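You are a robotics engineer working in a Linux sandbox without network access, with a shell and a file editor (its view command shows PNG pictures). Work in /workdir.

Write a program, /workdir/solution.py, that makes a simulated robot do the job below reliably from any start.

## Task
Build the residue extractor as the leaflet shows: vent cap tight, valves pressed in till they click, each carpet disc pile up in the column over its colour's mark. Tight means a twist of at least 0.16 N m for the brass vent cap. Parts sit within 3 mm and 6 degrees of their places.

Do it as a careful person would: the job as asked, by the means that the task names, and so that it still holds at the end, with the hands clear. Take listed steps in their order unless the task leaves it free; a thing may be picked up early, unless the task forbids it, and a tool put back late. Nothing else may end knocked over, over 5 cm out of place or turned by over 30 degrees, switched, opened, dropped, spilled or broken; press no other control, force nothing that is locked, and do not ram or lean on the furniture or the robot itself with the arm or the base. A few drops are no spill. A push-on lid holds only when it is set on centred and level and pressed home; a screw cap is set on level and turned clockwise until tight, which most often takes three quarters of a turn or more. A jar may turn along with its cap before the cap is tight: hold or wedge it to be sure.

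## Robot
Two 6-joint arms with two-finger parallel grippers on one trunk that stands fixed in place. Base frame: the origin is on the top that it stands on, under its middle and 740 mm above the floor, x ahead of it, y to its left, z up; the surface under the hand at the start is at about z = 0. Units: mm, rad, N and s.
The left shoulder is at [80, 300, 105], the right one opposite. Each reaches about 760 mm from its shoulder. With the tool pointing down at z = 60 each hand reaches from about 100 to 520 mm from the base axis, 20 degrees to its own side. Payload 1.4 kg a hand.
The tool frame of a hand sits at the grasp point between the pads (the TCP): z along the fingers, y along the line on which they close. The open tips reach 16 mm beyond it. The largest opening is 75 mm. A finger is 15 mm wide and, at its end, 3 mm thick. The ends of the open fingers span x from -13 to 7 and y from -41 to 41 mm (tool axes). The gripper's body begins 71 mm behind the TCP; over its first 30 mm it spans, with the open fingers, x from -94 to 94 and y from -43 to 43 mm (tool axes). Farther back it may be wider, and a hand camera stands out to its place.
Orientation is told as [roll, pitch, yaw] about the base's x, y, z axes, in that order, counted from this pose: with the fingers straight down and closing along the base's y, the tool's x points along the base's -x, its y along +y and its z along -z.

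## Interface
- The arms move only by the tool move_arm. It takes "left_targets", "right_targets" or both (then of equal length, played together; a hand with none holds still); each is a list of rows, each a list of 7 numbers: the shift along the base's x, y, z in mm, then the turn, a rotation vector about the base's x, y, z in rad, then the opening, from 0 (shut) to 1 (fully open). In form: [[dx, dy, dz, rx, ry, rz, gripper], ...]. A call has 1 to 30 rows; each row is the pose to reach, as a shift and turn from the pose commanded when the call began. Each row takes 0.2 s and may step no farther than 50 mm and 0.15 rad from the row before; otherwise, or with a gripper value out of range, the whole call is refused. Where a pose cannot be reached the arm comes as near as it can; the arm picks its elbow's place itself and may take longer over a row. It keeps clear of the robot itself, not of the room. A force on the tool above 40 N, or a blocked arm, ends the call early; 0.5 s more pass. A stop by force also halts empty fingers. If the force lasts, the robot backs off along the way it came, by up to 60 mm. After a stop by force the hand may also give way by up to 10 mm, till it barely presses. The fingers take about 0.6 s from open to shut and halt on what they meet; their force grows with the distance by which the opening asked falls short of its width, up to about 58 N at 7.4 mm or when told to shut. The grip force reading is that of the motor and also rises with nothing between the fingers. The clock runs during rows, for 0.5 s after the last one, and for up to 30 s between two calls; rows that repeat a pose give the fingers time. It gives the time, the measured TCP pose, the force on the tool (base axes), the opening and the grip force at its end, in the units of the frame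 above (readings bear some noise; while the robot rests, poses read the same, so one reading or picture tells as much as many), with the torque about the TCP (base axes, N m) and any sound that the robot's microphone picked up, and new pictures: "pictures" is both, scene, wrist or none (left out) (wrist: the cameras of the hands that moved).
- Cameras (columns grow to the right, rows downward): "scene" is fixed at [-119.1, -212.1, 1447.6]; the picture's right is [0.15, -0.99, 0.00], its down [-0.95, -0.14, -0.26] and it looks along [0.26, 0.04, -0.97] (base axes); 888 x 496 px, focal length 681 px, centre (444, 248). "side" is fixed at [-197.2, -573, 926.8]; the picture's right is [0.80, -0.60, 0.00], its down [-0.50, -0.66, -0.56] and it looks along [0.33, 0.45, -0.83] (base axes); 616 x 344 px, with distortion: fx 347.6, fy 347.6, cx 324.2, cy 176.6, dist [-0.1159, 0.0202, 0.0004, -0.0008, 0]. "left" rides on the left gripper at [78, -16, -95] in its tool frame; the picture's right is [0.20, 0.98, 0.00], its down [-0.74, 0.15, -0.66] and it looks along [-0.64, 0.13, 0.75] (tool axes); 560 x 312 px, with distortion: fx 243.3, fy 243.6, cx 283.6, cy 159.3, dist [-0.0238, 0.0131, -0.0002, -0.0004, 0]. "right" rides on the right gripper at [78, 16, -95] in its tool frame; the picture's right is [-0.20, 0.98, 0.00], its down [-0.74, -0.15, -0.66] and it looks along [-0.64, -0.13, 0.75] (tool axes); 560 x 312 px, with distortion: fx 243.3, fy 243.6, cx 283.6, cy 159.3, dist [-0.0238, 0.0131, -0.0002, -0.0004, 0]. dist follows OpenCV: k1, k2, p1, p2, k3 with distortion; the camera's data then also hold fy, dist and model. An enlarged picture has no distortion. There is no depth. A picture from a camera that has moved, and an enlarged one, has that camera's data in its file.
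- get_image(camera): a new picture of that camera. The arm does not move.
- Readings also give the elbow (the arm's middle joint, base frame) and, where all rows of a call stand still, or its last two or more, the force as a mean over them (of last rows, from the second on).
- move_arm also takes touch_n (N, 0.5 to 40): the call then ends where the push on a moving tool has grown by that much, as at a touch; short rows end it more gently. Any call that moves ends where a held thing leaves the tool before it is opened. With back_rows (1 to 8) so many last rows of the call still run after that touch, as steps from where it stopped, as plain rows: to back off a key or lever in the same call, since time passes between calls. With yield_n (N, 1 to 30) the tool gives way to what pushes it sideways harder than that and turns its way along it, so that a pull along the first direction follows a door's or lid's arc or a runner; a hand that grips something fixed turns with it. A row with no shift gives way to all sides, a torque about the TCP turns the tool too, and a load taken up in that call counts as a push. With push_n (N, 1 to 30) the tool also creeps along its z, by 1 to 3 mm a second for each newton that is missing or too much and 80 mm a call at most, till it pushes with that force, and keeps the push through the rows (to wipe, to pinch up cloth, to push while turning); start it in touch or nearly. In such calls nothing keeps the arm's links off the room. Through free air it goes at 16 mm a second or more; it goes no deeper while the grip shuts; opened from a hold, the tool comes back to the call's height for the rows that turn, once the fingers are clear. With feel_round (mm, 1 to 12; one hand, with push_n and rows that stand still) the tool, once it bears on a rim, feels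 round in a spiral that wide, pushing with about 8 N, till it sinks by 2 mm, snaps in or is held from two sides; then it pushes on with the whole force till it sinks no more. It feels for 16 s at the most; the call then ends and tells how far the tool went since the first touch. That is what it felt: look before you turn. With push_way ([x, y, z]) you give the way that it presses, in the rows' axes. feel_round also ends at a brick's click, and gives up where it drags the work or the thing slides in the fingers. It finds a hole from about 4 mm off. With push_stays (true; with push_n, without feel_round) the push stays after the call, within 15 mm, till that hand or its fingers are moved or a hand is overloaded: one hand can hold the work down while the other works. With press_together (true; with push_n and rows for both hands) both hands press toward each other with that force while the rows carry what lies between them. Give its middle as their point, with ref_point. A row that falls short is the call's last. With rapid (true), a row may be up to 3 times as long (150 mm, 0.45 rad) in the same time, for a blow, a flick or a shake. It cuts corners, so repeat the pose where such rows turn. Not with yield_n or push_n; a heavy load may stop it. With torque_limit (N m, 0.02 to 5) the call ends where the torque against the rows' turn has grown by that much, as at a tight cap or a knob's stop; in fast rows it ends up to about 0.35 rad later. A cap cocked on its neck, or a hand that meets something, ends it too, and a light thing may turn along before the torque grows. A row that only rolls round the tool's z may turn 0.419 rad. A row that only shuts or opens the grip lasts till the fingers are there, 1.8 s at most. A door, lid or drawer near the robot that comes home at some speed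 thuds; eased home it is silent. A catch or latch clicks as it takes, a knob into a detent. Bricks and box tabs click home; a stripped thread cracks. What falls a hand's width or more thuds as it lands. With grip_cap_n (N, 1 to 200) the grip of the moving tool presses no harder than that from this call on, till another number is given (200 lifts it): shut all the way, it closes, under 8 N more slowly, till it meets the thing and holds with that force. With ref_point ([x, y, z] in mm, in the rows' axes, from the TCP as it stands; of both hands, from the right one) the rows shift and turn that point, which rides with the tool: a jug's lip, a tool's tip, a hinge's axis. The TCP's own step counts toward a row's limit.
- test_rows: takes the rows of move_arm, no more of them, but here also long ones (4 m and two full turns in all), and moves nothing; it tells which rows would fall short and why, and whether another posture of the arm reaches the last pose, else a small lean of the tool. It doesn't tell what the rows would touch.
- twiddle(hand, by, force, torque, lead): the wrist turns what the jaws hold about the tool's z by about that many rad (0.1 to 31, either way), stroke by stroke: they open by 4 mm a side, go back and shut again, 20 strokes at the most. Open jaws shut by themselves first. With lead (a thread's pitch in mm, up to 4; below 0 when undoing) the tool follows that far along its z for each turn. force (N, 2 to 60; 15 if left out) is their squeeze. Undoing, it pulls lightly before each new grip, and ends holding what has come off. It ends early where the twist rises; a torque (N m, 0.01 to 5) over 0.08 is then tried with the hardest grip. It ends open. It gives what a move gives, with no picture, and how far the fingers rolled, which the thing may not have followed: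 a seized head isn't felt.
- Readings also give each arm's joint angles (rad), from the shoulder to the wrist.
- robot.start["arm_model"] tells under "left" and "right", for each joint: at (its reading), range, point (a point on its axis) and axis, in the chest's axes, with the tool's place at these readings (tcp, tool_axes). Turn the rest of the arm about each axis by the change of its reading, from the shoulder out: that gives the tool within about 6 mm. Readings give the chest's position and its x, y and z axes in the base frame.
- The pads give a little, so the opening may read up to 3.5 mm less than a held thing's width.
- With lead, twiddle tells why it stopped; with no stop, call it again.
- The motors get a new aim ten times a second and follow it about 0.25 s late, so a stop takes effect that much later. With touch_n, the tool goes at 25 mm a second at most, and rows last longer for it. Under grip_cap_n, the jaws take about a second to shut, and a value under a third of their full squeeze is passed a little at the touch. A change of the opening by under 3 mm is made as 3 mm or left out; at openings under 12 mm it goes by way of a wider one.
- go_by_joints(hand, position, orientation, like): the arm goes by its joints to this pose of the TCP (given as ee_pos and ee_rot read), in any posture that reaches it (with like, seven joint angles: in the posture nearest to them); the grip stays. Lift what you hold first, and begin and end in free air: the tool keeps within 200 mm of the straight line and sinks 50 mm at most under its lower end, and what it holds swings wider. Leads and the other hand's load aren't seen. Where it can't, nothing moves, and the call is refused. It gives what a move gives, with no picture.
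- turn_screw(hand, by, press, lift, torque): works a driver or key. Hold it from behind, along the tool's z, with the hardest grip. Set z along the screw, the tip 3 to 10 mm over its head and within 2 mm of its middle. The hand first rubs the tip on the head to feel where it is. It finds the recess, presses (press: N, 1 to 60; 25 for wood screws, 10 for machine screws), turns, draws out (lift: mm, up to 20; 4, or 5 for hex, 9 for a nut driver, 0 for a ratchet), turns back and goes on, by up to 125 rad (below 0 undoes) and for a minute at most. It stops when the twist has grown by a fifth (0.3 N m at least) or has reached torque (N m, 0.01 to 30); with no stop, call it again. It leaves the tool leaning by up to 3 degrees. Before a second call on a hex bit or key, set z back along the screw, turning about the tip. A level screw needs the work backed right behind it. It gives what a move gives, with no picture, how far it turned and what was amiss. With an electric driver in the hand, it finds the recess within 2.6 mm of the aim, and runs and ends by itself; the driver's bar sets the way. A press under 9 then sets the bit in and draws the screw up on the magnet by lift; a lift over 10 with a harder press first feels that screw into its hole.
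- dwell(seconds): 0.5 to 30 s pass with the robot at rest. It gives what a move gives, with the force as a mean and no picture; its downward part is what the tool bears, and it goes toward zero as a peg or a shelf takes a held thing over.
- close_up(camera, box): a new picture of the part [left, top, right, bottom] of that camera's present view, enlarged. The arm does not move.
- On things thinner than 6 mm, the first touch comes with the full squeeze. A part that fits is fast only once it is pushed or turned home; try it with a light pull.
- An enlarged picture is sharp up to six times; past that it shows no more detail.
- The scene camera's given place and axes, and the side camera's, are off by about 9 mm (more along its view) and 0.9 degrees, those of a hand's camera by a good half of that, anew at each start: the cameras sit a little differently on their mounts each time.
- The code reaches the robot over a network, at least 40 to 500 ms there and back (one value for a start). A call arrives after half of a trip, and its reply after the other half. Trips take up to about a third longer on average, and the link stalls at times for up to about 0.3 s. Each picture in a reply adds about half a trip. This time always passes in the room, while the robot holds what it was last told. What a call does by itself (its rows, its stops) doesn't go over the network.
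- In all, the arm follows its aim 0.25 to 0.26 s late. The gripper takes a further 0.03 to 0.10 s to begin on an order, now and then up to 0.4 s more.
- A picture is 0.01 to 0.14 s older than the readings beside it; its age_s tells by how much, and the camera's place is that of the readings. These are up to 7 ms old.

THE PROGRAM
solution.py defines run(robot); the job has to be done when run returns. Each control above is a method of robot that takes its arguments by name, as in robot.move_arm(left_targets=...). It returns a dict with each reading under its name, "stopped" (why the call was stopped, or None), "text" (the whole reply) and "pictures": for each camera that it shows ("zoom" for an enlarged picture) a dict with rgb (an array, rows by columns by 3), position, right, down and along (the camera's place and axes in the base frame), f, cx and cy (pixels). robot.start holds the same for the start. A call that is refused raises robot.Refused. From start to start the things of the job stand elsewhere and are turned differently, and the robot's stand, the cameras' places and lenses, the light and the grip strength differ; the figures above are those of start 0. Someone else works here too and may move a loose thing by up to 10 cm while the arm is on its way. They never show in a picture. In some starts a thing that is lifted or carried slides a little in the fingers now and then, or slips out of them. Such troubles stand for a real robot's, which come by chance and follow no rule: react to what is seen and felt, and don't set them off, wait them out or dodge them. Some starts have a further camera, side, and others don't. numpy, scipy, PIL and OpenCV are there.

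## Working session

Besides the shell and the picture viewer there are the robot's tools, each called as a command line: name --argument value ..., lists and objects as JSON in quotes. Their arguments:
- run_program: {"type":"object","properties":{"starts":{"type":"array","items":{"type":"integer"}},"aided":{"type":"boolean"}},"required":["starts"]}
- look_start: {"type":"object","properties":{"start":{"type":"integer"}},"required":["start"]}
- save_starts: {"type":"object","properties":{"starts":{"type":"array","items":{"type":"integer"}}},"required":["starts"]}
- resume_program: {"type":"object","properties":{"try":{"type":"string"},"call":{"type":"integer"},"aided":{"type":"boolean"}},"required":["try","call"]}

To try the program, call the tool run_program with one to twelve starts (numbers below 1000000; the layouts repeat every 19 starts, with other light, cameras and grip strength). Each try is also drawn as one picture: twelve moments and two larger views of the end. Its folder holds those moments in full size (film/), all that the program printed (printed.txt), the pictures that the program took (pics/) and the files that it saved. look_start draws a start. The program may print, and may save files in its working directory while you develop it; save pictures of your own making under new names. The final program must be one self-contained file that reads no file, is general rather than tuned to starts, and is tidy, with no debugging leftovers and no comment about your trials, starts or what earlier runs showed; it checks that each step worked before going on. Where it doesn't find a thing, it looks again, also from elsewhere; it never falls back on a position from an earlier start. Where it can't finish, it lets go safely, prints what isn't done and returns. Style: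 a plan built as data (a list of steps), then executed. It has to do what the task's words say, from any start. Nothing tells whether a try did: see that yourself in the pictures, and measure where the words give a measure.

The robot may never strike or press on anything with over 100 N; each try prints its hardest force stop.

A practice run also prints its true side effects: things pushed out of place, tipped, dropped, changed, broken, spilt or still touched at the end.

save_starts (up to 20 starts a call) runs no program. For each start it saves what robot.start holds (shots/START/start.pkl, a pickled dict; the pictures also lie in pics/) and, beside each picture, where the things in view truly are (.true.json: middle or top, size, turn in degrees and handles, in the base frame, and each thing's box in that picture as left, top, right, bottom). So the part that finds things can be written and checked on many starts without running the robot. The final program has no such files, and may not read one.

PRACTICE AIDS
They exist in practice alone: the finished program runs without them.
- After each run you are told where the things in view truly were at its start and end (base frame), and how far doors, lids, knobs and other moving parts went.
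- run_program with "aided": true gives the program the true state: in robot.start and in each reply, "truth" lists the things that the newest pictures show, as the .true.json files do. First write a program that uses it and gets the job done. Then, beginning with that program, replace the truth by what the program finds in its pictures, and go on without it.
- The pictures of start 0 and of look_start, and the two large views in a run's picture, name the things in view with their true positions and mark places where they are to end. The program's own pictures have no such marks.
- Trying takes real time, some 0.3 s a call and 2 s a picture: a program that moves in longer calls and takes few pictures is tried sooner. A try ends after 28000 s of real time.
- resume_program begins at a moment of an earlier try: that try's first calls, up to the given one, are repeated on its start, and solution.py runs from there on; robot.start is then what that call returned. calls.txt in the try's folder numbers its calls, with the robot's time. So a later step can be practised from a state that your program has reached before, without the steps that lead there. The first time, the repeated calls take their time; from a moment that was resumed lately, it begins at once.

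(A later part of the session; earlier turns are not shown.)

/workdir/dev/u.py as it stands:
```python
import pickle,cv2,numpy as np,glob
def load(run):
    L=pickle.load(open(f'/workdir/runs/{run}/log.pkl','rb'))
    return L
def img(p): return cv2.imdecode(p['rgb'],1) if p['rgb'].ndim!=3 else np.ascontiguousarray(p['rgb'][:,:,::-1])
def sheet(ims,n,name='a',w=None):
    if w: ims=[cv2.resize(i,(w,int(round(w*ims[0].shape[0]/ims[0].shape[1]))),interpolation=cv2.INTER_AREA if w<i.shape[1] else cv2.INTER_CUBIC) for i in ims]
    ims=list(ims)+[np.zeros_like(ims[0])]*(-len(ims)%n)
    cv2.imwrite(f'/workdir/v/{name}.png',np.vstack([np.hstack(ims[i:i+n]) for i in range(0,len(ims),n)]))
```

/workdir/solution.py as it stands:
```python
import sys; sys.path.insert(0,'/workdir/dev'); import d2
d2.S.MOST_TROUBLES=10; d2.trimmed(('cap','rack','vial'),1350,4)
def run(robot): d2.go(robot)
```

```bash
cd /workdir; cat src/p13_fit* src/p14_plan*; cat dev/d2.py dev/d1.py
```

```text
# ---------------------------------------------------------------- assembling

HOVER, NEAR = 14.0, 3.0
PUSHES = (5, 10, 15, 19, 23, 26, 29, 32, 35)
TWIST_WANTED, FREE_TWIST = 0.22, 0.1


@dataclass(frozen=True)
class Seat:
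    """Where a part goes: in at a point of the part in another seat, or of the base.

    The fingers let go at one depth under that point, and the part sits within a range of depths.
    """
    kind: str
    on: "Seat"
    entry: tuple
    let_go: float
    depths: tuple
    snaps: bool = False
    pile: str = None

    def rests_on(self, other):
        return self == other or bool(self.on) and self.on.rests_on(other)


class Fitter:
    """Puts the parts into their seats and fastens them."""

    def __init__(self, scout):
        self.scout, self.cell, self.porter = scout, scout.cell, Porter(scout)
        self.filled, self.fastened = {}, set()

    def supports(self, seat):
        """The things under a seat, from the base upward."""
        return self.supports(seat.on) + [self.filled[seat.on]] if seat.on else self.cell.all_of("base")

    def entry(self, seat, depth=0.0):
        return self.supports(seat)[-1].pose @ frame(np.subtract(seat.entry, UP * depth))

    def placing(self, seat, thing):
        """How far a part is off the axis of its seat, how much it leans, and how deep it is in."""
        local = inverse(turned_like(seat.kind, self.entry(seat), thing.pose)) @ thing.pose
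        return norm(local[:2, 3]), norm(rotation_vector(local[:3, :3])), -local[2, 3]

    def sits(self, seat, thing, depths):
        aside, lean, depth = self.placing(seat, thing)
        return aside < 2.5 and lean < (0.1 if thing.small else 0.035) and depths[0] < depth < depths[1]

    def vacate(self, seat):
        for other in [other for other in self.filled if other.rests_on(seat)]:
            thing = self.filled.pop(other)
            self.fastened.discard(other)
            if other != seat and thing in self.cell.things:
                self.scout.forget(thing)

    def candidates(self, seat):
        """The parts that could go into a seat; one that sits badly in it comes first."""
        things = self.cell.all_of(seat.kind)
        if seat.pile:
            names = name_piles([thing.pile for thing in things])
            things = [thing for thing, name in zip(things, names) if name == seat.pile]
        things = [thing for thing in things if thing not in self.filled.values()]
        return [thing for thing in things if thing.parent] or things

    def install(self, seat):
        """Makes one trip toward getting a part into a seat."""
        if not self.candidates(seat):
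            self.scout.complete()
        things = self.candidates(seat)
        if not things:
            raise Trouble(f"no {seat.kind} was found")
        poses = equivalents(seat.kind, self.entry(seat, seat.let_go))
        base = self.supports(seat)[0]
        in_tank = max(0.0, carry(base.pose, UP * TANK_RIM)[2] - self.entry(seat)[2, 3])
        rise = seat.let_go + HOVER + in_tank
        prices = [[(3.0 if seat.snaps else 0.6) * max(0.0, (grip.lever / 240) ** 2 - 0.35)] for grip in grips_of(seat.kind)]
        relay = Relay(self.cell, things, lambda space, grips: Berth(space, grips, poses, prices, rise, (5.0, 2.5)))
        trip = relay.first_trip() or self.clearing_trip(things)
        with trip.hand.trying(trip.take.tool):
            self.porter.pick(trip)
        with trip.hand.trying(trip.put.tool):
            if trip.final:
                self.insert(trip.hand, seat, trip.put)
            else:
                self.porter.set_down(trip.hand, trip.put)

    def clearing_trip(self, things):
        """A trip that takes a neighbour away from parts that cannot be got at."""
        def gap(other):
            return min(other.solids.clearance(carry_balls(thing.pose, thing.shape.balls), 90)
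                       for thing in things if thing is not other)

        others = [other for other in self.cell.all_of(*HOLDS) if not other.parent and [other] != things]
        for other in sorted(others, key=gap)[:4]:
            trip = gap(other) < 90 and Relay(self.cell, [other], away=[thing.centre for thing in things]).first_trip()
            if trip:
                return trip
        for thing in things:
            self.scout.doubt(thing.centre, 40)
        raise Trouble(f"no way was found to bring a {things[0].kind} to its place")

    def watchers(self, hand, seat, stance):
        """Brings the free hand's camera to look at a seat from the side; names the cameras to use."""
        cell, helper, entry = self.cell, self.cell.other(hand), self.entry(seat)
        own = unit(hand.camera.pose[:3, 3] - entry[:3, 3])
        rim = hand.load.shape.balls[hand.load.shape.balls[:, 2] < 10, :3]
        targets = carry(entry, rim[::1 + len(rim) // 16] + UP * NEAR)
        postures = [hand.joints, solve_joints(hand.side, stance.tool)]
        if cell.face(helper, targets, lambda joints, ways: 4 * (ways @ own) ** 2, postures):
            return [hand.name, helper.name]
        return [hand.name, *cell.fixed]

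    def look_at(self, names, seat, thing, margin=12.0):
        points = np.vstack([thing.points, carry(self.entry(seat), [(16, 16, 0), (-16, -16, 0), (0, 0, -14)])])
        return self.porter.look(names, [*self.supports(seat)[-2:], thing], points, margin)

    def insert(self, hand, seat, stance):
        """Carries the load to its seat, steers it in under two cameras' eyes, and lets go."""
        cell, porter, thing, support = self.cell, self.porter, hand.load, self.supports(seat)[-1]
        porter.bring(hand, stance)
        names = self.watchers(hand, seat, stance)
        cell.filter.loosen(support.slot, np.multiply(support.sigmas, 0.3 if support.parent else 0))
        for name in names:
            cell.take_bearings(cell.picture(name))
        self.check_load(hand, names, seat, stance)
        if self.placing(seat, thing)[2] < -2 * HOVER:
            porter.move_load(hand, self.entry(seat, -HOVER))
        for _ in range(4):
            self.line_up(hand, names, seat)
            if self.enter(hand, names, seat) and (not seat.snaps or self.bear_down(hand, thing)):
                break
            porter.move_load(hand, shifted(thing.pose, UP * (NEAR + max(2.0, self.placing(seat, thing)[2]))), free=False)
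            cell.filter.loosen(thing.slot, SLIDE)
            self.look_at(names, seat, thing, 20)
        else:
            raise Trouble(f"the {seat.kind} would not go in")
        if seat.let_go > 5 and not seat.snaps:
            porter.move_load(hand, self.entry(seat, seat.let_go), free=False)
        porter.let_go(hand, stance)
        spread = 0.04 if thing.small else 0.015
        home = turned_like(seat.kind, self.entry(seat, np.mean(seat.depths)), thing.pose)
        thing.put(home, [1, 1, 3, spread, spread, 0.01], support)
        porter.withdraw(hand, max(stance.rise, 25))
        if not self.verify(names, seat, thing, seat.depths):
            raise Trouble(f"the {seat.kind} does not sit right")
        self.filled[seat] = thing

    def check_load(self, hand, names, seat, stance):
        """Checks that the right part is in the hand, held so that it can go in, and its seat is there."""
        thing, support = hand.load, self.supports(seat)[-1]
        seen = self.look_at(names, seat, thing, 25)
        if support not in seen:
            raise Trouble(f"the {support.kind} was not seen under the {seat.kind}")
        if thing not in seen:
            raise Trouble(f"the {seat.kind} has shifted in the fingers")
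        if seat.pile:
            self.scout.note_pile(self.cell.zoom(hand.name, thing.points, 40), thing)
            if thing not in self.candidates(seat):
                raise Trouble(f"the disc in the hand is not the {seat.pile} one")
        goal = turned_like(seat.kind, self.entry(seat, seat.let_go), thing.pose)
        space = Space(self.cell, hand, postures=[self.cell.parking(self.cell.other(hand))])
        if crowding(space, replace(stance, tool=goal @ inverse(thing.local), rise=seat.let_go + NEAR), -0.5) == math.inf:
            raise Trouble(f"the {seat.kind} has slid too far in the fingers")

    def shoulder_swing(self, hand):
        """The twist of the load's foot for each mm that the shoulder alone raises it."""
        twist = joint_twists(hand.side, hand.joints, hand.load.pose[:3, 3])[:, 1]
        return twist / twist[2], 1 / twist[2]

    def line_up(self, hand, names, seat):
        """Steers the load to just over its seat, from where the shoulder alone can lower it in."""
        thing, swing_up = hand.load, self.shoulder_swing(hand)[0]

        def miss():
            entry, foot = turned_like(seat.kind, self.entry(seat), thing.pose), thing.pose[:3, 3]
            return foot, twist_between(thing.pose, nudged(entry, swing_up * NEAR, entry[:3, 3]), foot)

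        tolerances = (0.35, 0.35, 1.3, 0.03, 0.03, 0.1) if thing.small else (0.35, 0.35, 1.3, 0.01, 0.01, 0.004)
        scales = (np.eye(6) - np.outer(swing_up - np.eye(6)[2], np.eye(6)[2])) / np.c_[tolerances].T
        for _ in range(6):
            hand.steer(miss, scales)
            self.look_at(names, seat, thing)
            if np.abs(scales @ miss()[1]).max() < 1.4:
                break

    def enter(self, hand, names, seat):
        """Lowers the load into the mouth of its seat, and looks whether it went in."""
        thing = hand.load
        drop = min(seat.let_go + 1, 5.0) - self.placing(seat, thing)[2]
        goal = hand.joints - np.eye(6)[1] * drop * self.shoulder_swing(hand)[1]
        hand.glide(spaced(hand.joints, goal, 0.008), free=False)
        self.cell.filter.loosen(thing.slot, np.multiply(SLIDE, 0.5))
        hand.wrist.loosen()
        self.look_at(names, seat, thing)
        aside, lean, depth = self.placing(seat, thing)
        return depth > (0.6 if seat.snaps else 2.0) and aside < 2 and lean < (0.12 if thing.small else 0.04)

    def bear_down(self, hand, thing):
        """Pushes a gripped part straight down with growing force, and tells whether it clicked."""
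        cell, start, shift = self.cell, hand.pose, np.zeros(3)
        foot, cell.sounds = carry(inverse(start), thing.pose[:3, 3]), ""
        for force in PUSHES:
            goal = solve_joints(hand.side, shifted(start, UP * (shift[2] - 1)))
            hand.glide([goal], free=False, force=-UP * force, point=foot, relax=False)
            shift = carry(hand.pose, foot) - carry(start, foot)
            if re.search("snap|click", cell.sounds) or shift[2] < -22 or norm(shift[:2]) > 10:
                break
        push = hand.bias(hand.joints, -UP * force, foot)
        hand.send([hand.rest_aim + push * share for share in (1.05, 1.05, 0.8, 0.55, 0.3)])
        hand.send([hand.rest_aim])
        return bool(re.search("snap|click", cell.sounds))

    def verify(self, names, seat, thing, depths):
        """Looks, if need be from other sides, whether a part sits in its seat."""
        cell, seen = self.cell, False
        for attempt in range(3):
            if attempt:
                hand = self.scout.visit(thing.centre, thing.sights[-3:])
                names = [hand.name] if hand else cell.fixed
                cell.filter.loosen(thing.slot, [0.5, 0.5, 2, 0.02, 0.02, 0.005])
            if thing in self.look_at(names, seat, thing, 20):
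                seen = True
                if self.sits(seat, thing, depths):
                    return True
        if not seen:
            self.scout.forget(thing)
        return False

    def best_stroke(self, cap):
        """The hand, grip and turns of the cap (clockwise) for the longest stroke with little lean."""
        cell, best = self.cell, (-math.inf, None, None, None)
        angles = np.arange(0, -4 * np.pi, -np.pi / 24)
        spins = np.array([turn(2, angle) for angle in angles])
        for grip, hand in itertools.product(sorted(grips_of("cap"), key=lambda grip: grip.lean), cell.hands):
            penalty = 2 * grip.lean + grip.cost
            if grip.lean > 1 or 3.3 - penalty < best[0]:
                continue
            space = Space(cell, hand, [cap], postures=[cell.parking(cell.other(hand))])
            tools = frame(cap.pose[:3, 3]) @ spins @ grip.pose
            joints, above = (solve_joints(hand.side, shifted(tools, UP * height)) for height in (0, 25))
            good = (joint_room(joints) > 0.2) & (joint_room(above) > 0.05)
            good[good] = [space.clearance(each, grip.width + 14) > 3 for each in joints[good]]
            for first in np.flatnonzero(good[:48]):
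                count = min(26, int(np.argmin(np.r_[good[first:], False])))
                score = count * np.pi / 24 - penalty - posture_cost(joints[first:first + count]).mean()
                if count > 4 and score > best[0]:
                    best = (score, hand, grip, spins[first:first + count])
        if not best[1]:
            raise Trouble("no hand can turn the cap")
        return best[1:]

    def screw_tight(self, seat):
        """Turns the cap stroke by stroke, till the twist has grown enough and the pads slip on it."""
        cell, porter, cap = self.cell, self.porter, self.filled[seat]
        hand, grip, spins = self.best_stroke(cap)
        start = frame(cap.pose[:3, 3]) @ spins[0]
        stance = Stance(0.0, start @ grip.pose, start, 25.0, grip.width + 14)
        porter.reach(hand, cap, grip, stance)
        twists, turned = [], 0.0
        while not twists or twists[-1] - min(FREE_TWIST, np.median(twists[:-1] or FREE_TWIST)) < TWIST_WANTED:
            if turned > 50:
                raise Trouble("the cap does not get tight")
            porter.pinch(hand, cap, grip, 28 + 0.7 * max(0.0, turned - 25))
            twists.append(self.stroke(hand, cap, grip, spins))
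            turned += len(spins) * np.pi / 24
            hand.set_fingers(stance.opening)
            cell.filter.loosen(cap.slot, [0.1, 0.1, 1.0, 0.01, 0.01, 0])
            hand.glide(solve_joints(hand.side, frame(cap.pose[:3, 3]) @ spins[::-1] @ grip.pose))
            self.look_at([hand.name], seat, cap, 25)
            porter.centre_on(hand, cap, grip, start)
        porter.withdraw(hand, stance.rise)
        if not self.verify([hand.name], seat, cap, (9.5, 13)):
            if cap not in cell.things or not self.sits(seat, cap, seat.depths):
                self.vacate(seat)
            raise Trouble("the cap is not screwed down")
        self.fastened.add(seat)

    def stroke(self, hand, cap, grip, spins):
        """One clockwise stroke under a light push. Returns the twist (N m) toward its end."""
        path, twists = solve_joints(hand.side, frame(cap.pose[:3, 3]) @ spins @ grip.pose), []
        for piece in np.split(path[1:], [len(path) // 2]):
            hand.glide(piece, hold=2, free=False, force=-3 * UP, relax=False)
            rates = np.linalg.solve(joint_twists(hand.side, hand.joints, cap.centre), np.r_[0, 0, 0, -UP])
            lag = hand.aim - hand.wrist.joints - np.where(rates > 0, hand.leads[1], hand.leads[0])
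            twists.append(float(lag * hand.STIFFNESS @ rates) / 1000)
        hand.send([hand.rest_aim])
        return max(twists)
# ------------------------------------------------------------------- the job

MOST_TROUBLES, MOST_TRIES = 40, 12


@dataclass(frozen=True)
class Step:
    """A skill of the fitter, to be used on a seat till it is filled or, for fastening, fast."""
    title: str
    skill: object
    seat: Seat

    def is_done(self, fitter):
        return self.seat in (fitter.filled if self.skill is Fitter.install else fitter.fastened)


def make_plan(marks):
    """The leaflet's steps in their order, for the colours that are marked at the stations."""
    cap = Seat("cap", None, STUB, 9, (5, 13))
    rack = Seat("rack", None, (0, 0, TANK_RIM), TANK_RIM - DECK + 1, (70, 74.5))
    vials = [Seat("vial", rack, (x, 0, RACK_RIM), 15, (19, 24)) for x in STATIONS]
    lid = Seat("lid", None, (0, 0, TANK_RIM), LID_LIP + 1, (5, 10))
    valves = [Seat("valve", lid, (x, 0, PORT_TOP), VALVE_SPIGOT, (9, 13), snaps=True) for x in STATIONS]
    columns = [Seat("column", valve, (0, 0, VALVE_TOP), 13, (10.5, 15.5)) for valve in valves]
    discs = [Seat("disc", column, (0, 0, CUP_RIM), 3.5, (9, 14), pile=mark) for column, mark in zip(columns, marks)]
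    plan = [Step("set the vent cap on", Fitter.install, cap), Step("screw the vent cap tight", Fitter.screw_tight, cap),
            Step("put the rack into the tank", Fitter.install, rack)]
    plan += [Step(f"put vial {n} into the rack", Fitter.install, vial) for n, vial in enumerate(vials, 1)]
    plan += [Step("put the lid on", Fitter.install, lid)]
    plan += [Step(f"press valve {n} into its port", Fitter.install, valve) for n, valve in enumerate(valves, 1)]
    plan += [Step(f"put column {n} into its valve", Fitter.install, column) for n, column in enumerate(columns, 1)]
    return plan + [Step(f"put the {disc.pile} disc into its column", Fitter.install, disc) for disc in discs]


class Job:
    """Works through the plan, and after any trouble tidies up, looks again and goes on."""

    def __init__(self, robot):
        self.cell = Cell(robot)
        self.scout = Scout(self.cell)
        self.fitter = Fitter(self.scout)
        self.plan, self.tries, self.troubles, self.tidy = [], {}, 0, True

    def open_steps(self):
        return [step for step in self.plan if not step.is_done(self.fitter)]

    def advance(self):
        """Does the next thing that is due, and tells whether there is any sense in going on."""
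        if not self.tidy:
            self.fitter.porter.recover()
            self.tidy = True
        if not self.plan:
            self.scout.survey()
            self.plan = make_plan(self.scout.read_marks())
        if self.scout.unsettled:
            self.scout.complete()
        step = next(iter(self.open_steps()), None)
        self.tries[step] = self.tries.get(step, 0) + 1
        if step is None or self.tries[step] > MOST_TRIES:
            return False
        step.skill(self.fitter, step.seat)
        return True

    def work(self):
        while self.troubles < MOST_TROUBLES:
            try:
                if not self.advance():
                    break
            except Trouble as trouble:
                print("Trouble:", trouble)
                self.troubles, self.tidy = self.troubles + 1, False

    def finish(self):
        """Empties the hands, parks the arms and says what is left undone."""
        for action in (self.fitter.porter.recover, *(partial(self.cell.park, hand) for hand in self.cell.hands)):
            try:
                action()
            except Trouble as trouble:
                print("Trouble:", trouble)
        left = [step.title for step in self.open_steps()] if self.plan else ["the whole job"]
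        print("Not done: " + "; ".join(left) if left else "The extractor is built.")


def run(robot):
    job = Job(robot)
    try:
        job.work()
    finally:
        job.finish()
from d1 import *
import d1
traced(S.Scout,'recheck','complete','doubt'); traced(S.Scout,'read_marks',result=True)
traced(S.Porter,'set_down','set_aside','back_off','write_off','recover')
traced(S.Fitter,'insert','line_up','clearing_trip'); traced(S.Fitter,'enter','verify','stroke','watchers',result=True)
def wrap(cls,name):
    def deco(g):
        fn=getattr(cls,name); setattr(cls,name,functools.wraps(fn)(lambda *a,**k:g(fn,*a,**k)))
    return deco
def deg(v): return np.degrees(v).round(1)
@wrap(S.Porter,'pick')
def _(fn,self,t):
    say('  PICK',t.hand,t.thing,'final' if t.final else 'to '+fmt(t.put.part),'lean',round(math.degrees(t.grip.lean)),'h',t.grip.height,'cost',t.take.cost,t.put.cost); return fn(self,t)
@wrap(S.Porter,'pinch')
def _(fn,self,h,t,g,sq):
    try: return fn(self,h,t,g,sq)
    finally: say('    pinch',h.opening,'of',g.width,'F',d1.TAP.last.get(h.name+'_finger_force'))
@wrap(S.Hand,'steer')
def _(fn,self,miss,scales,*a):
    e=miss()[1]; n=d1.TAP.n; r=fn(self,miss,scales,*a); f=miss()[1]; say('    steer',e[:3].round(1),deg(e[3:]),'->',f[:3].round(1),'in',d1.TAP.n-n); return r
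@wrap(S.Fitter,'look_at')
def _(fn,self,names,seat,t,*a):
    r=fn(self,names,seat,t,*a); a_,l,d=self.placing(seat,t); say('    placing',t.kind,'aside',a_,'lean',math.degrees(l),'depth',d,'seen',[x.kind for x in r]); return r
@wrap(S.Fitter,'bear_down')
def _(fn,self,h,t):
    p=h.pose; r=fn(self,h,t); say('    pushed',(h.pose-p)[:3,3],self.cell.sounds); return r
@wrap(S.Job,'advance')
def _(fn,self):
    T=d1.TAP; os.makedirs('cp',exist_ok=True)
    if self.plan:
        pickle.dump(self,open(f'cp/{T.n:04d}.pkl','wb'))
        if 'cmp' not in T.__dict__: T.cmp=1; say('missing',self.scout.missing()); compare(self.cell,start_number())
        say('=====',next((s.title for s in self.open_steps()),'END'),'cpu',time.process_time())
        if STOP(self): return False
    try:
        if not self.plan:
            if not self.tidy: self.fitter.porter.recover(); self.tidy=True
            self.scout.survey(); self.plan=make_plan(self.scout.read_marks()); return True
        return fn(self)
    except Trouble as e: say('  TROUBLE',str(e)); raise
STOP=lambda job:False
def go(robot,resume=None,finish=True):
    tap=Tap(robot)
    try:
        if resume: job=pickle.load(open(resume,'rb')); job.cell.robot=tap; tap.cmp=1
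        else: job=Job(tap)
        try: job.work()
        finally:
            if finish: job.finish()
    except Exception: say(traceback.format_exc()); print(traceback.format_exc()[-300:])
    finally: tap.dump()
def trimmed(skip=(),tmax=1e9,tries=5):
    global STOP
    def stop(job):
        job.plan=[s for s in job.plan if s.seat.kind not in skip]
        for s in job.open_steps()[:1]:
            if job.tries.get(s,0)>=tries:
                say('  SKIPPING',s.title); print('SKIP',s.title); job.plan=[p for p in job.plan if not p.seat.rests_on(s.seat)]
        return d1.TAP.t>tmax
    STOP=stop
import pickle,cv2,numpy as np,glob,time,json,os,traceback,functools
import S
from S import *
from u import sheet
cv2.setNumThreads(1)
np.set_printoptions(suppress=True,linewidth=200,precision=2)
TAP=None
def fmt(x):
    if isinstance(x,(float,np.floating)): return f'{x:.2f}'
    if isinstance(x,S.Thing): return f'{x.kind}@{x.centre.round().astype(int).tolist()}'.replace(' ','')
    if isinstance(x,S.Hand): return x.name
    if isinstance(x,np.ndarray): return str(x.round(2)) if x.size<=7 else (f'T{x[:3,3].round(1)}z{x[:3,2].round(2)}' if x.shape==(4,4) else f'<{x.shape}>')
    if isinstance(x,(list,tuple)): return '['+' '.join(map(fmt,x[:8]))+']'
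    if isinstance(x,(str,int,bool,type(None),np.bool_,np.integer)): return str(x)
    return '<'+type(x).__name__+'>'
def say(*a):
    s=' '.join(map(fmt,a))
    if TAP: print(f'[{TAP.n} {TAP.t:.0f}s]',s,file=TAP.out)
    else: print(s)
S.say=say
def draw(v,items,scale=1,im=None):
    if im is None: im=cv2.resize(np.ascontiguousarray(v.image[:,:,::-1]),None,fx=scale,fy=scale,interpolation=cv2.INTER_CUBIC)
    for it in items:
        sh,T=it[:2]; col=it[2] if len(it)>2 else (0,0,255); bl=it[3] if len(it)>3 else NOTHING
        for p in Trace(v,sh,T,bl,4/scale**.5,2000).pixels: cv2.circle(im,tuple(np.round(((p+.5)*scale-.5)*16).astype(int)),7,col,-1,cv2.LINE_AA,4)
    return im
def label(im,s,y=16,col=(0,255,255)):
    cv2.putText(im,s,(4,y),0,.5,(0,0,0),3); cv2.putText(im,s,(4,y),0,.5,col,1); return im
def truthpose(t):
    n=t['name'].split()[-1]; c=np.array(t['centre']); R=turn(2,np.radians(t['yaw']))
    if n=='valve' or t['tilt']: R=R@turn(1,np.radians(t['tilt']))
    return n,frame(c)@R@frame([0,0,-t['size'][2]/2])
def truth_of(layout): return json.load(open(f'/workdir/shots/{layout%19}/pics/000_scene.true.json'))['things']
class Tap:
    def __init__(s,robot):
        global TAP; TAP=s; s.r=robot; s.start=robot.start; s.Refused=robot.Refused; s.n=0; s.k=0; s.t=0; s.log=[]; s.truth=robot.start.get('truth')
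        for d in ('dbg','snap'): os.makedirs(d,exist_ok=True)
        s.out=open('out.txt','w',buffering=1); s.t0=time.time()
    def __getattr__(s,m):
        def f(**k):
            r=getattr(s.r,m)(**k); s.n+=1; s.t=r.get('time_s',s.t); s.last=r; s.log.append((m,k,{a:b for a,b in r.items() if a!='pictures'}))
            if r.get('truth'): s.truth=r['truth']
            ex=[l for l in r['text'].split('\n') if not l.startswith(('left','right','time_s','chest','head pan'))] if m not in('close_up','get_image','test_rows') else []
            if r['stopped'] or ex: say('  !',m,r['stopped'],ex)
            return r
        return f
    def dump(s): say('cpu',time.process_time(),'wall',time.time()-s.t0); pickle.dump(s.log,open('log.pkl','wb'))
S.View.__getstate__=lambda s:{k:v for k,v in s.__dict__.items() if k not in('image','smooth','levels','dbg')}
S.Cell.__getstate__=lambda s:{k:v for k,v in s.__dict__.items() if k!='robot'}
_pic=S.Cell.picture
def picture(self,name,box=None):
    v=_pic(self,name,box)
    if TAP:
        if not hasattr(TAP,'keep'): cv2.imwrite(f'dbg/{TAP.n:04d}.jpg',v.image[:,:,::-1])
        TAP.k+=1; pickle.dump((self,name,TAP.k),open(f'snap/{TAP.n:04d}.pkl','wb')); v.n=TAP.n; v.name=name
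    return v
S.Cell.picture=picture
def rundir(run): return glob.glob(f'/workdir/runs/{run}*')[0]
def snap(run,n):
    d=rundir(run); c,name,k=pickle.load(open(f'{d}/snap/{n:04d}.pkl','rb')); f=sorted((f for f in glob.glob(f'{d}/pics/*.png') if '/000_' not in f),key=lambda f:int(f.split('/')[-1].split('_')[0]))[k-1]
    p=json.load(open(f[:-3]+'json')); p['rgb']=cv2.imread(f)[:,:,::-1]; v=View(p,c.lenses[name].camera); v.name=name; return c,v
def overlay(view,shape,pose,blockers,text,good):
    if not TAP or not hasattr(view,'n'): return
    if not hasattr(view,'dbg'): view.dbg=None; view.lab=0
    view.dbg=draw(view,[(shape,pose,(0,0,255) if good else (255,0,0),blockers)],728/view.size[0],view.dbg); view.lab+=1
    label(view.dbg,f'{view.n} {text}',16*view.lab); cv2.imwrite(f'dbg/{view.n:04d}.jpg',view.dbg)
_fit=S.Cell.fit; _obs=S.Cell.observe; FITS=[]; STAT=[]
def fit(self,view,thing,*a,**k):
    f=_fit(self,view,thing,*a,**k); FITS.append(f); return f
def observe(self,view,thing,*a,**k):
    FITS.clear(); bl=self.blockers(view,[thing]); cam=view.camera.pose; r=_obs(self,view,thing,*a,**k); n=FITS[0]; w=FITS[-1]; f=w if r and r==w.merit and r!=n.merit else n
    STAT.append((thing.kind,r,f is not n,n.surprise,view.focal,getattr(view,'name','')))
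    if f.count:
        overlay(view,thing.shape,view.camera.pose@inverse(cam)@f.pose,bl,f'{thing.kind} {f.merit:.2f} s{f.surprise:.0f}',r>0)
        say('      fit' if r else '      NOFIT',getattr(view,'name',''),thing.kind,f'm {n.merit:.2f}/{w.merit:.2f}{" WIDE" if f is not n else ""} n {f.count} sur {f.surprise:.0f} {1/f.grain:.1f}px',(f.twist*[1,1,1,57.3,57.3,57.3]).round(1))
    return r
S.Cell.fit=fit; S.Cell.observe=observe
def traced(cls,*names,indent='  ',result=False):
    for name in names:
        def wrap(fn,name=name):
            @functools.wraps(fn)
            def g(self,*a,**k):
                if not result: say(indent+name,*a,*k.values())
                r=fn(self,*a,**k)
                if result: say(indent+name,*a,'->',r)
                return r
            return g
        setattr(cls,name,wrap(getattr(cls,name)))
_s=S.Scout.sightings
def sightings(self,view,kinds,spots):
    f=_s(self,view,kinds,spots)
    for x in sorted(f,key=lambda x:-x.merit)[:8]: overlay(view,SHAPES[x.kind],x.pose,NOTHING,f'{x.kind}? {x.merit:.2f}',x.merit>.48)
    if f: say('    sightings',*[f'{x.kind}{x.merit:.2f}@{carry(x.pose,SHAPES[x.kind].middle)[:2].round().astype(int).tolist()}'.replace(' ','') for x in sorted(f,key=lambda x:-x.merit)[:6]])
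    return f
S.Scout.sightings=sightings
traced(S.Scout,'sweep','confirm','examine','inspect','visit'); traced(S.Cell,'face',result=True)
def compare(c,layout):
    for tt in truth_of(layout):
        k,p=truthpose(tt); t=min(c.all_of(k),key=lambda t:norm(t.centre-tt['centre']),default=None)
        if t is None: say('  MISSING',tt['name'],tt['centre']); continue
        e=t.centre-tt['centre']; a=np.degrees(angle_between(t.pose[:3,2],p[:3,2]))
        say('  BAD' if norm(e)>6 or a>8 else '  ok ',tt['name'],tt['centre'],tt['tilt'],'err',e.round(1),a,'conf',t.confirmed,tint_of(t.pile) if t.pile is not None else '')
def start_number(): return int(os.getcwd().split('start')[-1].split('_')[0])

_ab=S.Filter.absorb
def absorb(self,node,camera,shape,fit,slack=1.):
    if slack>1: say('      group',len(shape.members),f'm {fit.merit:.2f} n {fit.count} sur {fit.surprise:.0f}',(fit.twist*[1,1,1,57.3,57.3,57.3]).round(1))
    return _ab(self,node,camera,shape,fit,slack)
S.Filter.absorb=absorb
traced(S.Scout,'forget')
S.Fitter.press_home=None
```

View /workdir/start0/pics/000_scene.png

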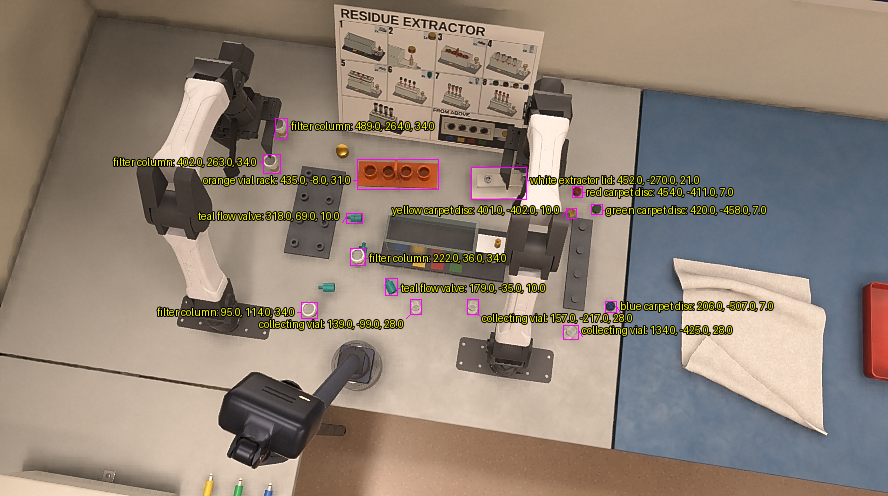

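```bash
cd /workdir; ls runs | tail -30; cat dev/sh.py dev/t85.py dev/t86.py dev/ed.py dev/build.py
```

```text
021_start0
021_start1
021_start2
021_start3
021_start4
021_start5
022_start0
022_start1
022_start10
022_start2
022_start3
022_start4
022_start8
022_start9
023_start214
023_start222
023_start224
023_start225
024_start228
024_start229
024_start231
024_start232
024_start234
024_start235
024_start236
024_start237
024_start238
024_start239
024_start242
024_start245
import sys,cv2,glob
from u import sheet
n=int(sys.argv[1]); ims=[]
for a in sys.argv[2:]:
    if '_' in a: run=glob.glob(f'/workdir/runs/{a}*')[0]; continue
    f=glob.glob(f'{run}/dbg/{int(a):04d}.jpg') or glob.glob(f'{run}/pics/{int(a):03d}_*.png'); ims.append(cv2.resize(cv2.imread(f[0]),(728,406)))
sheet(ims,n,'a',w=min(728,1800//n))
# collect close-ups of a kind, for calibrating its model
from d1 import *
import sys,re,random
from multiprocessing import Pool
def collect(kind,most=70,minpx=2.3):
    random.seed(1); cand=[]
    for d in sorted(glob.glob('/workdir/runs/02[34]*')):
        run=d.split('/')[-1]; ns=[]
        for l in open(d+'/out.txt'):
            m=re.match(r'\[(\d+) \d+s\]\s+fit (left|right) '+kind+r' m ([\d.]+)/([\d.]+).* n (\d+) sur \d+ ([\d.]+)px',l)
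            if m and float(m[6])>=minpx and float(m[4])>0.5 and int(m[5])>(150 if kind in('lid','base','rack') else 70): ns.append((run,int(m[1]),m[2]))
        random.shuffle(ns); cand+=[(i,)+x for i,x in enumerate(ns)]
    out=[]
    for _,run,n,name in sorted(cand):
        for k in (n,n-1,n-2):
            if os.path.exists(f'{rundir(run)}/snap/{k:04d}.pkl'):
                c,v=snap(run,k)
                if v.name==name: break
        else: continue
        best=max(((c.fit(v,t,1.),t) for t in c.all_of(kind)),key=lambda x:x[0].merit,default=None)
        if best and best[0].merit>0.5 and 1/best[0].grain>=minpx:
            f,t=best; out.append((run,k,f.pose))
        if len(out)>=most: break
    pickle.dump(out,open(f'/workdir/dev/cal_{kind}.pkl','wb')); return kind,len(out)
if __name__=='__main__': print(Pool(2).map(collect,sys.argv[1:],1))
# calibrate a model's numbers on close-ups
from d1 import *
import sys
from multiprocessing import Pool
def lid(p):
    s=Shape().block((-p['a'],p['a']),(-p['b'],p['b']),(p['z0'],p['z1']))
    s.block((-p['ra'],p['ra']),(-p['rb'],p['rb']),(p['z1'],p['z2'])).box((-89,89),(-30,30),(0,8)); s.rectangle((-89,89),(-30,30),0)
    for x in STATIONS:
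        s.turned((p['r'],p['z2']),(p['r'],41),at=(x,0)); s.rings((p['r'],p['z2']),(p['rt'],40.7),(p['ri'],p['zi']),at=(x,0))
    return s
def valve(p):
    s=Shape().turned((p['rs'],1.5),(p['rs'],p['z1']),(p['r1'],p['z1']),(p['r2'],34))
    return s.rings((p['r0'],p['z0']),(p['r1'],p['z1']),(p['rm'],p['zm']),(p['rt'],p['zt']),(p['ri'],34))
def column(p):
    s=Shape().turned((p['rs'],1),(p['rs'],p['z1']),(p['r'],p['z2']),(p['r'],p['z3']),(p['R'],p['z4']),(p['R'],66.5))
    return s.rings((p['r0'],p['z0']),(p['r'],p['za']),(p['r'],p['zb']),(p['R'],p['zc']),(p['Rt'],p['zt']),(p['ri'],66.5))
def disc(p):
    s=Shape(0.65).turned((p['R'],0),(p['R'],p['z1']),(p['r'],p['z1']),(p['r'],12.5))
    return s.rings((p['R'],0),(p['R'],p['z1']),(p['rt'],p['zt']))
def vial(p):
    s=Shape().turned((p['r'],0),(p['r'],p['z1']),opaque=False).turned((p['r'],p['z1']),(p['r'],p['z2'])); s.turned((p['r'],p['z2']),(p['r'],56),opaque=False)
    return s.rings((p['r0'],p['z0']),(p['r'],p['z1']),(p['r'],p['z2']),(p['rt'],56))
def cap(p):
    s=Shape().turned((p['r'],0),(p['r2'],16.6)); return s.rings((p['r'],0),(p['r'],p['z1']),(p['rt'],p['zt']),(p['ra'],0),(p['rb'],0))
def rack(p):
    s=Shape().block((-p['a'],p['a']),(-p['b'],p['b']),(0,p['z0'])); s.block((-p['ha'],p['ha']),(-p['hb'],p['hb']),(p['z0'],p['zh']))
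    for x in STATIONS:
        s.turned((p['r'],p['z0']),(p['r'],24.8),at=(x,0)); s.rings((p['r'],p['z0']),(p['rt'],p['zt']),(p['ri'],24.8),at=(x,0))
    return s
def base(p):
    D=p['deck']; s=Shape().block((-p['x0'],p['x1']),(-p['y0'],p['y1']),(p['z0'],D))
    s.block((p['bx0'],p['bx1']),(-p['by'],p['by']),(D,p['bz'])).box((105,150),(-38,-19),(D,56))
    s.frame_of_box((-p['a'],p['a']),(-p['b'],p['b']),(D,86.7)); s.rectangle((-p['ai'],p['ai']),(-p['bi'],p['bi']),86.7)
    for g in (-1,1):
        s.box((-96,96),(31*g,37*g),(D,86.7),opaque=False); s.box((90*g,96*g),(-37,37),(D,86.7),opaque=False)
    for x in STATIONS: s.rectangle((x-p['mw'],x+p['mw']),(-p['m0'],-p['m1']),D)
    return s.turned((p['sr'],p['bz']),(p['sr'],p['sz']),(p['tr'],p['sz']),(p['tr'],91.4),at=(p['sx'],0))
P=dict(lid=dict(z2=27.7,z1=13.5,z0=8,rb=13.8,ra=83.4,r=7.7,rt=7.7,ri=5.3,zi=41,b=36.9,a=95.9),
 valve=dict(rs=3.9,z1=11,r1=9.4,r2=9.5,r0=2.6,z0=0,rm=9.6,zm=19,rt=9.5,zt=34,ri=4.5),
 column=dict(rs=3.4,z1=13,r=9.5,z2=19,z3=47.4,R=14.4,z4=54.6,r0=2.5,z0=0,za=21.3,zb=37.2,zc=57,Rt=14.4,zt=66.1,ri=11.1),
 disc=dict(R=10.45,z1=2.5,r=9.6,rt=9.4,zt=12.6),vial=dict(r=11,z1=36.4,z2=47.5,r0=11,z0=0,rt=11),
 cap=dict(r=13.7,r2=13.6,z1=12.9,rt=13.5,zt=16.6,ra=10.5,rb=5),
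 rack=dict(a=88.9,b=29.8,z0=3.2,ha=2.8,hb=13.4,zh=61.7,r=14.7,rt=14.7,zt=24.8,ri=11.4),
 base=dict(deck=14.5,x0=104.6,x1=165,y0=67.3,y1=43.3,z0=0,bx0=96.2,bx1=158,by=19.4,bz=49.2,a=96,b=37,ai=90,bi=31,mw=13.1,m0=62.1,m1=43.9,sr=6.6,sz=80,tr=3.8,sx=140))
def work(kind):
    V=[]
    for run,k,pose in pickle.load(open(f'cal_{kind}.pkl','rb'))[:48]:
        c,v=snap(run,k); t=min(c.all_of(kind),key=lambda t:norm(t.pose-pose)); V.append([v,pose,c.blockers(v,[t]),len(Trace(v,t.shape,pose,c.blockers(v,[t])))])
    prior=np.diag(np.square(DOUBT)); p=dict(P[kind]); make=globals()[kind]
    def score(p,keep=False,blur=0.5):
        s=make(p); tot=0
        for it in V:
            v,pose,bl=it; sc=v.scale(carry(pose,s.middle)); f=refine(v,s,pose,prior,bl,np.zeros(6),blur*sc,max(1,round(s.roughness*sc))); tot+=(f.support-0.25)*f.count/it[3]
            if keep: it[1]=f.pose
        return tot/len(V)
    s0=score(p,True); 
    for steps in ((-.6,.6),(-.3,.3),(-.3,.3)):
        for key in p:
            cur=score(p); b=max((score({**p,key:p[key]+d}),d) for d in steps)
            if b[0]>cur+0.002: p[key]=round(p[key]+b[1],2); score(p,True)
    return f'{kind} {s0:.3f} -> {score(p):.3f} '+' '.join(f'{k}:{P[kind][k]}->{v}' for k,v in p.items() if v!=P[kind][k])
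if __name__=='__main__':
    for r in Pool(2).imap(work,sys.argv[1:]): print(r,flush=True)
def sub(f,a,b,n=1):
    f='/workdir/src/'+f if not f.startswith('/') else f
    s=open(f).read(); assert s.count(a)>=1,(f,a); open(f,'w').write(s.replace(a,b,n))
def cut(f,a,b,new):
    f='/workdir/src/'+f; s=open(f).read(); i=s.index(a); j=s.index(b,i) if b else len(s); open(f,'w').write(s[:i]+new+s[j:])
import glob,sys
def source(): return '\n\n'.join(open(f).read() for f in sorted(glob.glob('/workdir/src/p*.py'),key=lambda f:int(f.split('/p')[-1].split('_')[0])))
if __name__=='__main__':
    open('/workdir/dev/S.py','w').write(source())
    if len(sys.argv)>1: open('/workdir/solution.py','w').write(source())
```

```bash
cd /workdir/dev; cp -r ../src ../src_bak2; sed -i 's/v,pose,bl=it;/v,pose,bl=it[:3];/' t86.py; python build.py; ls cal_*; (nohup python t86.py lid valve column disc base rack vial cap > t86.out 2>&1 &) ; cd /workdir; grep -E "=====|TROUBLE|PICK|placing|pushed|heard|enter|pinch|verify" runs/024_start231/out.txt | cut -c1-150 | tail -150
```

```text
cal_base.pkl
cal_cap.pkl
cal_column.pkl
cal_disc.pkl
cal_lid.pkl
cal_rack.pkl
cal_valve.pkl
cal_vial.pkl
[246 420s]   verify [left scene side] <Seat> valve@[287,-136,126] [9 13] -> True
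[246 420s] ===== press valve 3 into its port cpu 60.18
[256 420s]   PICK left valve@[450,-16,9] final lean 96 h 27 cost 0.64 2.85
[263 441s]     pinch 17.50 of 19 F 53.00
[271 456s]     placing valve aside 1.73 lean 1.34 depth -9.11 seen [lid valve base]
[277 465s]     placing valve aside 1.98 lean 0.35 depth -3.89 seen [lid valve]
[280 468s]     placing valve aside 0.63 lean 0.46 depth -4.29 seen [lid valve base]
[283 471s]     placing valve aside 2.91 lean 1.32 depth 0.73 seen [lid valve base]
[283 471s]   enter left [left right] <Seat> -> False
[286 474s]     placing valve aside 1.53 lean 0.99 depth -4.34 seen [lid valve]
[291 480s]     placing valve aside 1.15 lean 0.51 depth -3.51 seen [lid valve]
[300 491s]     placing valve aside 1.25 lean 0.46 depth -3.63 seen [lid valve]
[303 493s]     placing valve aside 0.34 lean 0.55 depth -2.72 seen [lid valve]
[306 497s]     placing valve aside 2.39 lean 0.50 depth 2.63 seen [lid valve]
[306 497s]   enter left [left right] <Seat> -> False
[309 500s]     placing valve aside 1.93 lean 1.58 depth -9.41 seen [lid valve base]
[312 502s]     placing valve aside 0.58 lean 0.06 depth -2.40 seen [lid valve base]
[315 506s]     placing valve aside 4.14 lean 0.39 depth 0.33 seen [lid valve base]
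[315 506s]   enter left [left right] <Seat> -> False
[318 509s]     placing valve aside 1.47 lean 1.06 depth -10.38 seen [lid valve base]
[323 515s]     placing valve aside 0.48 lean 1.33 depth -3.64 seen [lid valve base]
[326 518s]     placing valve aside 0.40 lean 1.62 depth 1.21 seen [lid valve base]
[326 518s]   enter left [left right] <Seat> -> True
[329 524s]   ! move_arm None [heard: snap]
[331 527s]     pushed [  0.35   0.16 -13.75] heard: snap
[335 531s]     placing valve aside 0.72 lean 1.68 depth 11.75 seen [lid valve]
[335 531s]   verify [left right] <Seat> valve@[284,-97,129] [9 13] -> True
[335 531s] ===== press valve 4 into its port cpu 68.00
[446 531s]   PICK left valve@[136,197,10] to T[ 77.  120.    9.6]z[-1.  0.  0.] lean 96 h 27 cost 0.04 0.10
[452 590s]   TROUBLE there is no room for the fingers at the valve
[452 590s] ===== press valve 4 into its port cpu 71.23
[591 590s]   PICK left valve@[136,198,10] to T[ 77.  120.    9.6]z[-1.  0.  0.] lean 88 h 27 cost 2.50 0.11
[598 652s]   TROUBLE the fingers have missed the valve
[598 652s] ===== press valve 4 into its port cpu 74.37
[710 654s]   PICK left valve@[136,198,10] to T[ 77.  120.    9.6]z[-1.  0.  0.] lean 80 h 23 cost 4.19 0.15
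[711 699s]   TROUBLE the left arm did not get where it was sent
[711 699s] ===== press valve 4 into its port cpu 77.05
[810 702s]   PICK left valve@[136,198,10] to T[ 77.  120.    9.6]z[-1.  0.  0.] lean 72 h 23 cost 5.87 0.20
[815 742s]   TROUBLE there is no room for the fingers at the valve
[815 742s] ===== press valve 4 into its port cpu 80.15
[824 767s]   PICK right column@[450,66,33] final lean 32 h 60.50 cost 0.01 0.00
[832 784s]     pinch 28.20 of 28.80 F 16.10
[840 798s]     placing column aside 4.38 lean 3.26 depth -22.78 seen [lid column valve]
[844 804s]     placing column aside 2.60 lean 0.87 depth -0.93 seen [lid column valve]
[848 808s]     placing column aside 1.66 lean 0.30 depth -3.42 seen [lid column valve]
[851 811s]     placing column aside 0.93 lean 0.44 depth -2.90 seen [lid column valve]
[854 815s]     placing column aside 0.20 lean 2.82 depth 6.36 seen [lid column valve]
[854 815s]   enter right [right left] <Seat> -> True
[859 823s]     placing column aside 0.34 lean 0.22 depth 13.42 seen [lid column valve]
[859 823s]   verify [right left] <Seat> column@[287,-177,163] [10.50 15.50] -> True
[859 823s] ===== put column 2 into its valve cpu 83.75
[862 823s]   PICK left column@[85,-5,33] final lean 40 h 60.50 cost 0.15 0.00
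[874 846s]     pinch 28.20 of 28.80 F 16.10
[881 857s]     placing column aside 0.33 lean 2.93 depth -20.05 seen [lid column valve]
[888 867s]     placing column aside 1.11 lean 1.25 depth -2.89 seen [lid column valve]
[892 871s]     placing column aside 0.75 lean 1.40 depth -3.12 seen [lid column valve]
[895 875s]     placing column aside 0.76 lean 1.33 depth 7.71 seen [lid column valve]
[895 875s]   enter left [left right] <Seat> -> True
[900 882s]     placing column aside 0.56 lean 0.96 depth 13.94 seen [lid column valve]
[900 882s]   verify [left right] <Seat> column@[283,-139,163] [10.50 15.50] -> True
[900 882s] ===== put column 3 into its valve cpu 87.01
[900 882s]   PICK left column@[213,113,43] final lean 32 h 60.50 cost 0.00 0.02
[907 892s]   TROUBLE the column is no longer where it was
[907 892s] ===== put column 3 into its valve cpu 88.94
[913 906s]   PICK right column@[212,114,44] final lean 32 h 60.50 cost 0.00 0.14
[924 931s]     pinch 28.50 of 28.80 F 15.90
[931 942s]     placing column aside 2.33 lean 0.65 depth -29.85 seen [lid column valve]
[939 953s]     placing column aside 1.54 lean 2.38 depth -4.14 seen [lid column valve]
[945 961s]     placing column aside 2.08 lean 1.74 depth -2.39 seen [lid column valve]
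[949 965s]     placing column aside 2.71 lean 1.98 depth -1.60 seen [lid column valve]
[956 974s]     placing column aside 0.55 lean 0.66 depth -1.46 seen [lid column valve]
[959 977s]     placing column aside 0.37 lean 1.47 depth 6.51 seen [lid column valve]
[959 977s]   enter right [right left] <Seat> -> True
[964 984s]     placing column aside 0.23 lean 0.57 depth 13.82 seen [lid column valve]
[964 984s]   verify [right left] <Seat> column@[288,-96,164] [10.50 15.50] -> True
[964 984s] ===== put the blue disc into its column cpu 93.16
[1126 984s]   PICK right disc@[401,-451,6] to T[ 400.  -206.2   11.4]z[ 0.    0.98 -0.17] lean 136 h 2.50 cost 0.50 1.65
[1134 1069s]     pinch 20.00 of 20.90 F 12.00
[1143 1086s] ===== put the blue disc into its column cpu 98.85
[1173 1086s]   PICK right disc@[398,-201,10] final lean 80 h 10 cost 0.28 3.71
[1182 1117s]     pinch 20.00 of 19.50 F 10.80
[1190 1132s]     placing disc aside 3.46 lean 3.98 depth -14.08 seen [disc column valve]
[1196 1140s]     placing disc aside 1.00 lean 1.15 depth 0.04 seen [disc column valve]
[1201 1146s]     placing disc aside 1.81 lean 1.69 depth -2.41 seen [disc column valve]
[1205 1150s]     placing disc aside 3.09 lean 2.65 depth -1.42 seen [disc column valve]
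[1208 1153s]     placing disc aside 2.70 lean 2.36 depth -3.89 seen [disc column valve]
[1217 1165s]     placing disc aside 3.25 lean 2.53 depth 0.10 seen [disc column valve]
[1226 1177s]     placing disc aside 1.60 lean 1.80 depth -3.51 seen [disc column valve]
[1229 1181s]     placing disc aside 2.67 lean 1.73 depth 3.23 seen [disc column valve]
[1229 1181s]   enter right [right left] <Seat> -> False
[1232 1185s]     placing disc aside 3.10 lean 1.11 depth -2.02 seen [disc column valve]
[1236 1189s]     placing disc aside 2.39 lean 1.30 depth -2.99 seen [disc column valve]
[1241 1194s]     placing disc aside 2.06 lean 1.73 depth -2.96 seen [disc column valve]
[1244 1198s]     placing disc aside 1.53 lean 4.05 depth 2.62 seen [disc column valve]
[1244 1198s]   enter right [right left] <Seat> -> True
[1248 1203s]     placing disc aside 0.49 lean 7.48 depth 11.50 seen [disc column valve]
[1252 1214s]     placing disc aside 3.79 lean 8.18 depth 11.46 seen [disc column valve]
[1256 1225s]     placing disc aside 4.18 lean 7.26 depth 12.51 seen [disc column valve]
[1256 1225s]   verify [right left] <Seat> disc@[289,-181,193] [9 14] -> False
[1256 1225s]   TROUBLE the disc does not sit right
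[1256 1225s] ===== put the blue disc into its column cpu 110.00
[1261 1225s]   PICK left disc@[289,-181,193] final lean 48 h 10 cost 1.79 2.28
[1273 1258s]     pinch 28.80 of 19.50 F 12.30
[1273 1258s]   TROUBLE the fingers did not close on the disc as they should
[1273 1258s] ===== put the blue disc into its column cpu 114.20
[1283 1261s]   PICK right disc@[289,-179,194] final lean 24 h 10 cost 2.49 2.64
[1293 1290s]     pinch 26.80 of 19.50 F 9.80
[1293 1290s]   TROUBLE the fingers did not close on the disc as they should
[1293 1290s] ===== put the blue disc into its column cpu 118.53
[1311 1294s]   PICK right disc@[152,-428,6] final lean 24 h 10 cost 0.17 1.87
[1318 1317s]     pinch 20.00 of 19.50 F 7.40
[1327 1336s]     placing disc aside 0.65 lean 2.87 depth -16.84 seen [disc column]
[1337 1349s]     placing disc aside 2.02 lean 1.15 depth -2.92 seen [column]
[1345 1358s]     placing disc aside 1.43 lean 3.35 depth -0.02 seen [disc column]
[1351 1365s]     placing disc aside 2.39 lean 1.36 depth -3.61 seen [disc column]
[1360 1376s]     placing disc aside 2.57 lean 1.59 depth -3.50 seen [disc column]
[1366 1383s]     placing disc aside 1.71 lean 0.98 depth -2.27 seen [column]
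[1375 1394s]     placing disc aside 2.44 lean 1.31 depth -3.28 seen [disc column]
[1378 1398s]     placing disc aside 1.27 lean 8.00 depth 5.82 seen [disc column]
[1378 1398s]   enter right [right left] <Seat> -> False
[1381 1401s]     placing disc aside 1.70 lean 8.30 depth -1.90 seen [column]
[1385 1405s]     placing disc aside 1.32 lean 0.36 depth -6.09 seen [column]
[1392 1413s]     placing disc aside 1.32 lean 0.26 depth -3.72 seen [column]
[1395 1417s]     placing disc aside 2.28 lean 8.17 depth 9.61 seen [disc column]
[1395 1417s]   enter right [right left] <Seat> -> False
[1398 1420s]     placing disc aside 0.54 lean 7.54 depth 1.97 seen [disc column]
[1402 1425s]     placing disc aside 1.07 lean 0.68 depth -2.61 seen [column]
[1407 1430s]     placing disc aside 1.65 lean 0.82 depth 1.19 seen [column]
[1413 1437s]     placing disc aside 1.97 lean 1.36 depth -6.12 seen [column]
[1420 1444s]     placing disc aside 1.02 lean 0.91 depth -4.47 seen [column]
[1424 1448s]     placing disc aside 0.98 lean 4.65 depth 1.27 seen [disc column]
[1428 1452s]     placing disc aside 1.04 lean 0.36 depth -2.55 seen [column]
[1431 1456s]     placing disc aside 2.76 lean 1.36 depth 5.06 seen [column]
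[1431 1456s]   enter right [right left] <Seat> -> False
[1434 1459s]     placing disc aside 5.68 lean 0.27 depth -6.13 seen [column]
[1440 1466s]     placing disc aside 2.35 lean 0.85 depth 1.78 seen [column]
[1446 1474s]     placing disc aside 0.85 lean 1.03 depth -3.73 seen [column]
[1453 1481s]     placing disc aside 1.34 lean 5.30 depth 2.75 seen [disc column]
[1460 1489s]     placing disc aside 2.18 lean 4.47 depth 4.88 seen [disc column]
[1465 1495s]     placing disc aside 0.97 lean 1.64 depth 1.79 seen [column]
[1469 1499s]     placing disc aside 4.62 lean 0.37 depth 1.27 seen [disc column]
[1472 1502s]     placing disc aside 1.92 lean 6.72 depth 6.77 seen [disc column]
[1472 1502s]   enter right [right left] <Seat> -> True
[1473 1505s]   ! move_arm None [heard: thud]
[1476 1507s]     placing disc aside 1.46 lean 6.58 depth 8.78 seen [disc column]
[1481 1522s]     placing disc aside 1.75 lean 12.75 depth 6.25 seen [disc column valve]
[1484 1526s]     placing disc aside 2.44 lean 11.70 depth 10.33 seen [disc column valve]
[1484 1526s]   verify [right left] <Seat> disc@[282,-138,194] [9 14] -> False
[1484 1526s]   TROUBLE the disc does not sit right
[1484 1526s] ===== put the yellow disc into its column cpu 127.44
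```

```bash
cd /workdir/dev; python sh.py 3 024_start231 1189 1190 1207 1208 1243 1244 1247 1248 1252 1256 1326 1327
```

```text
(no output)
```

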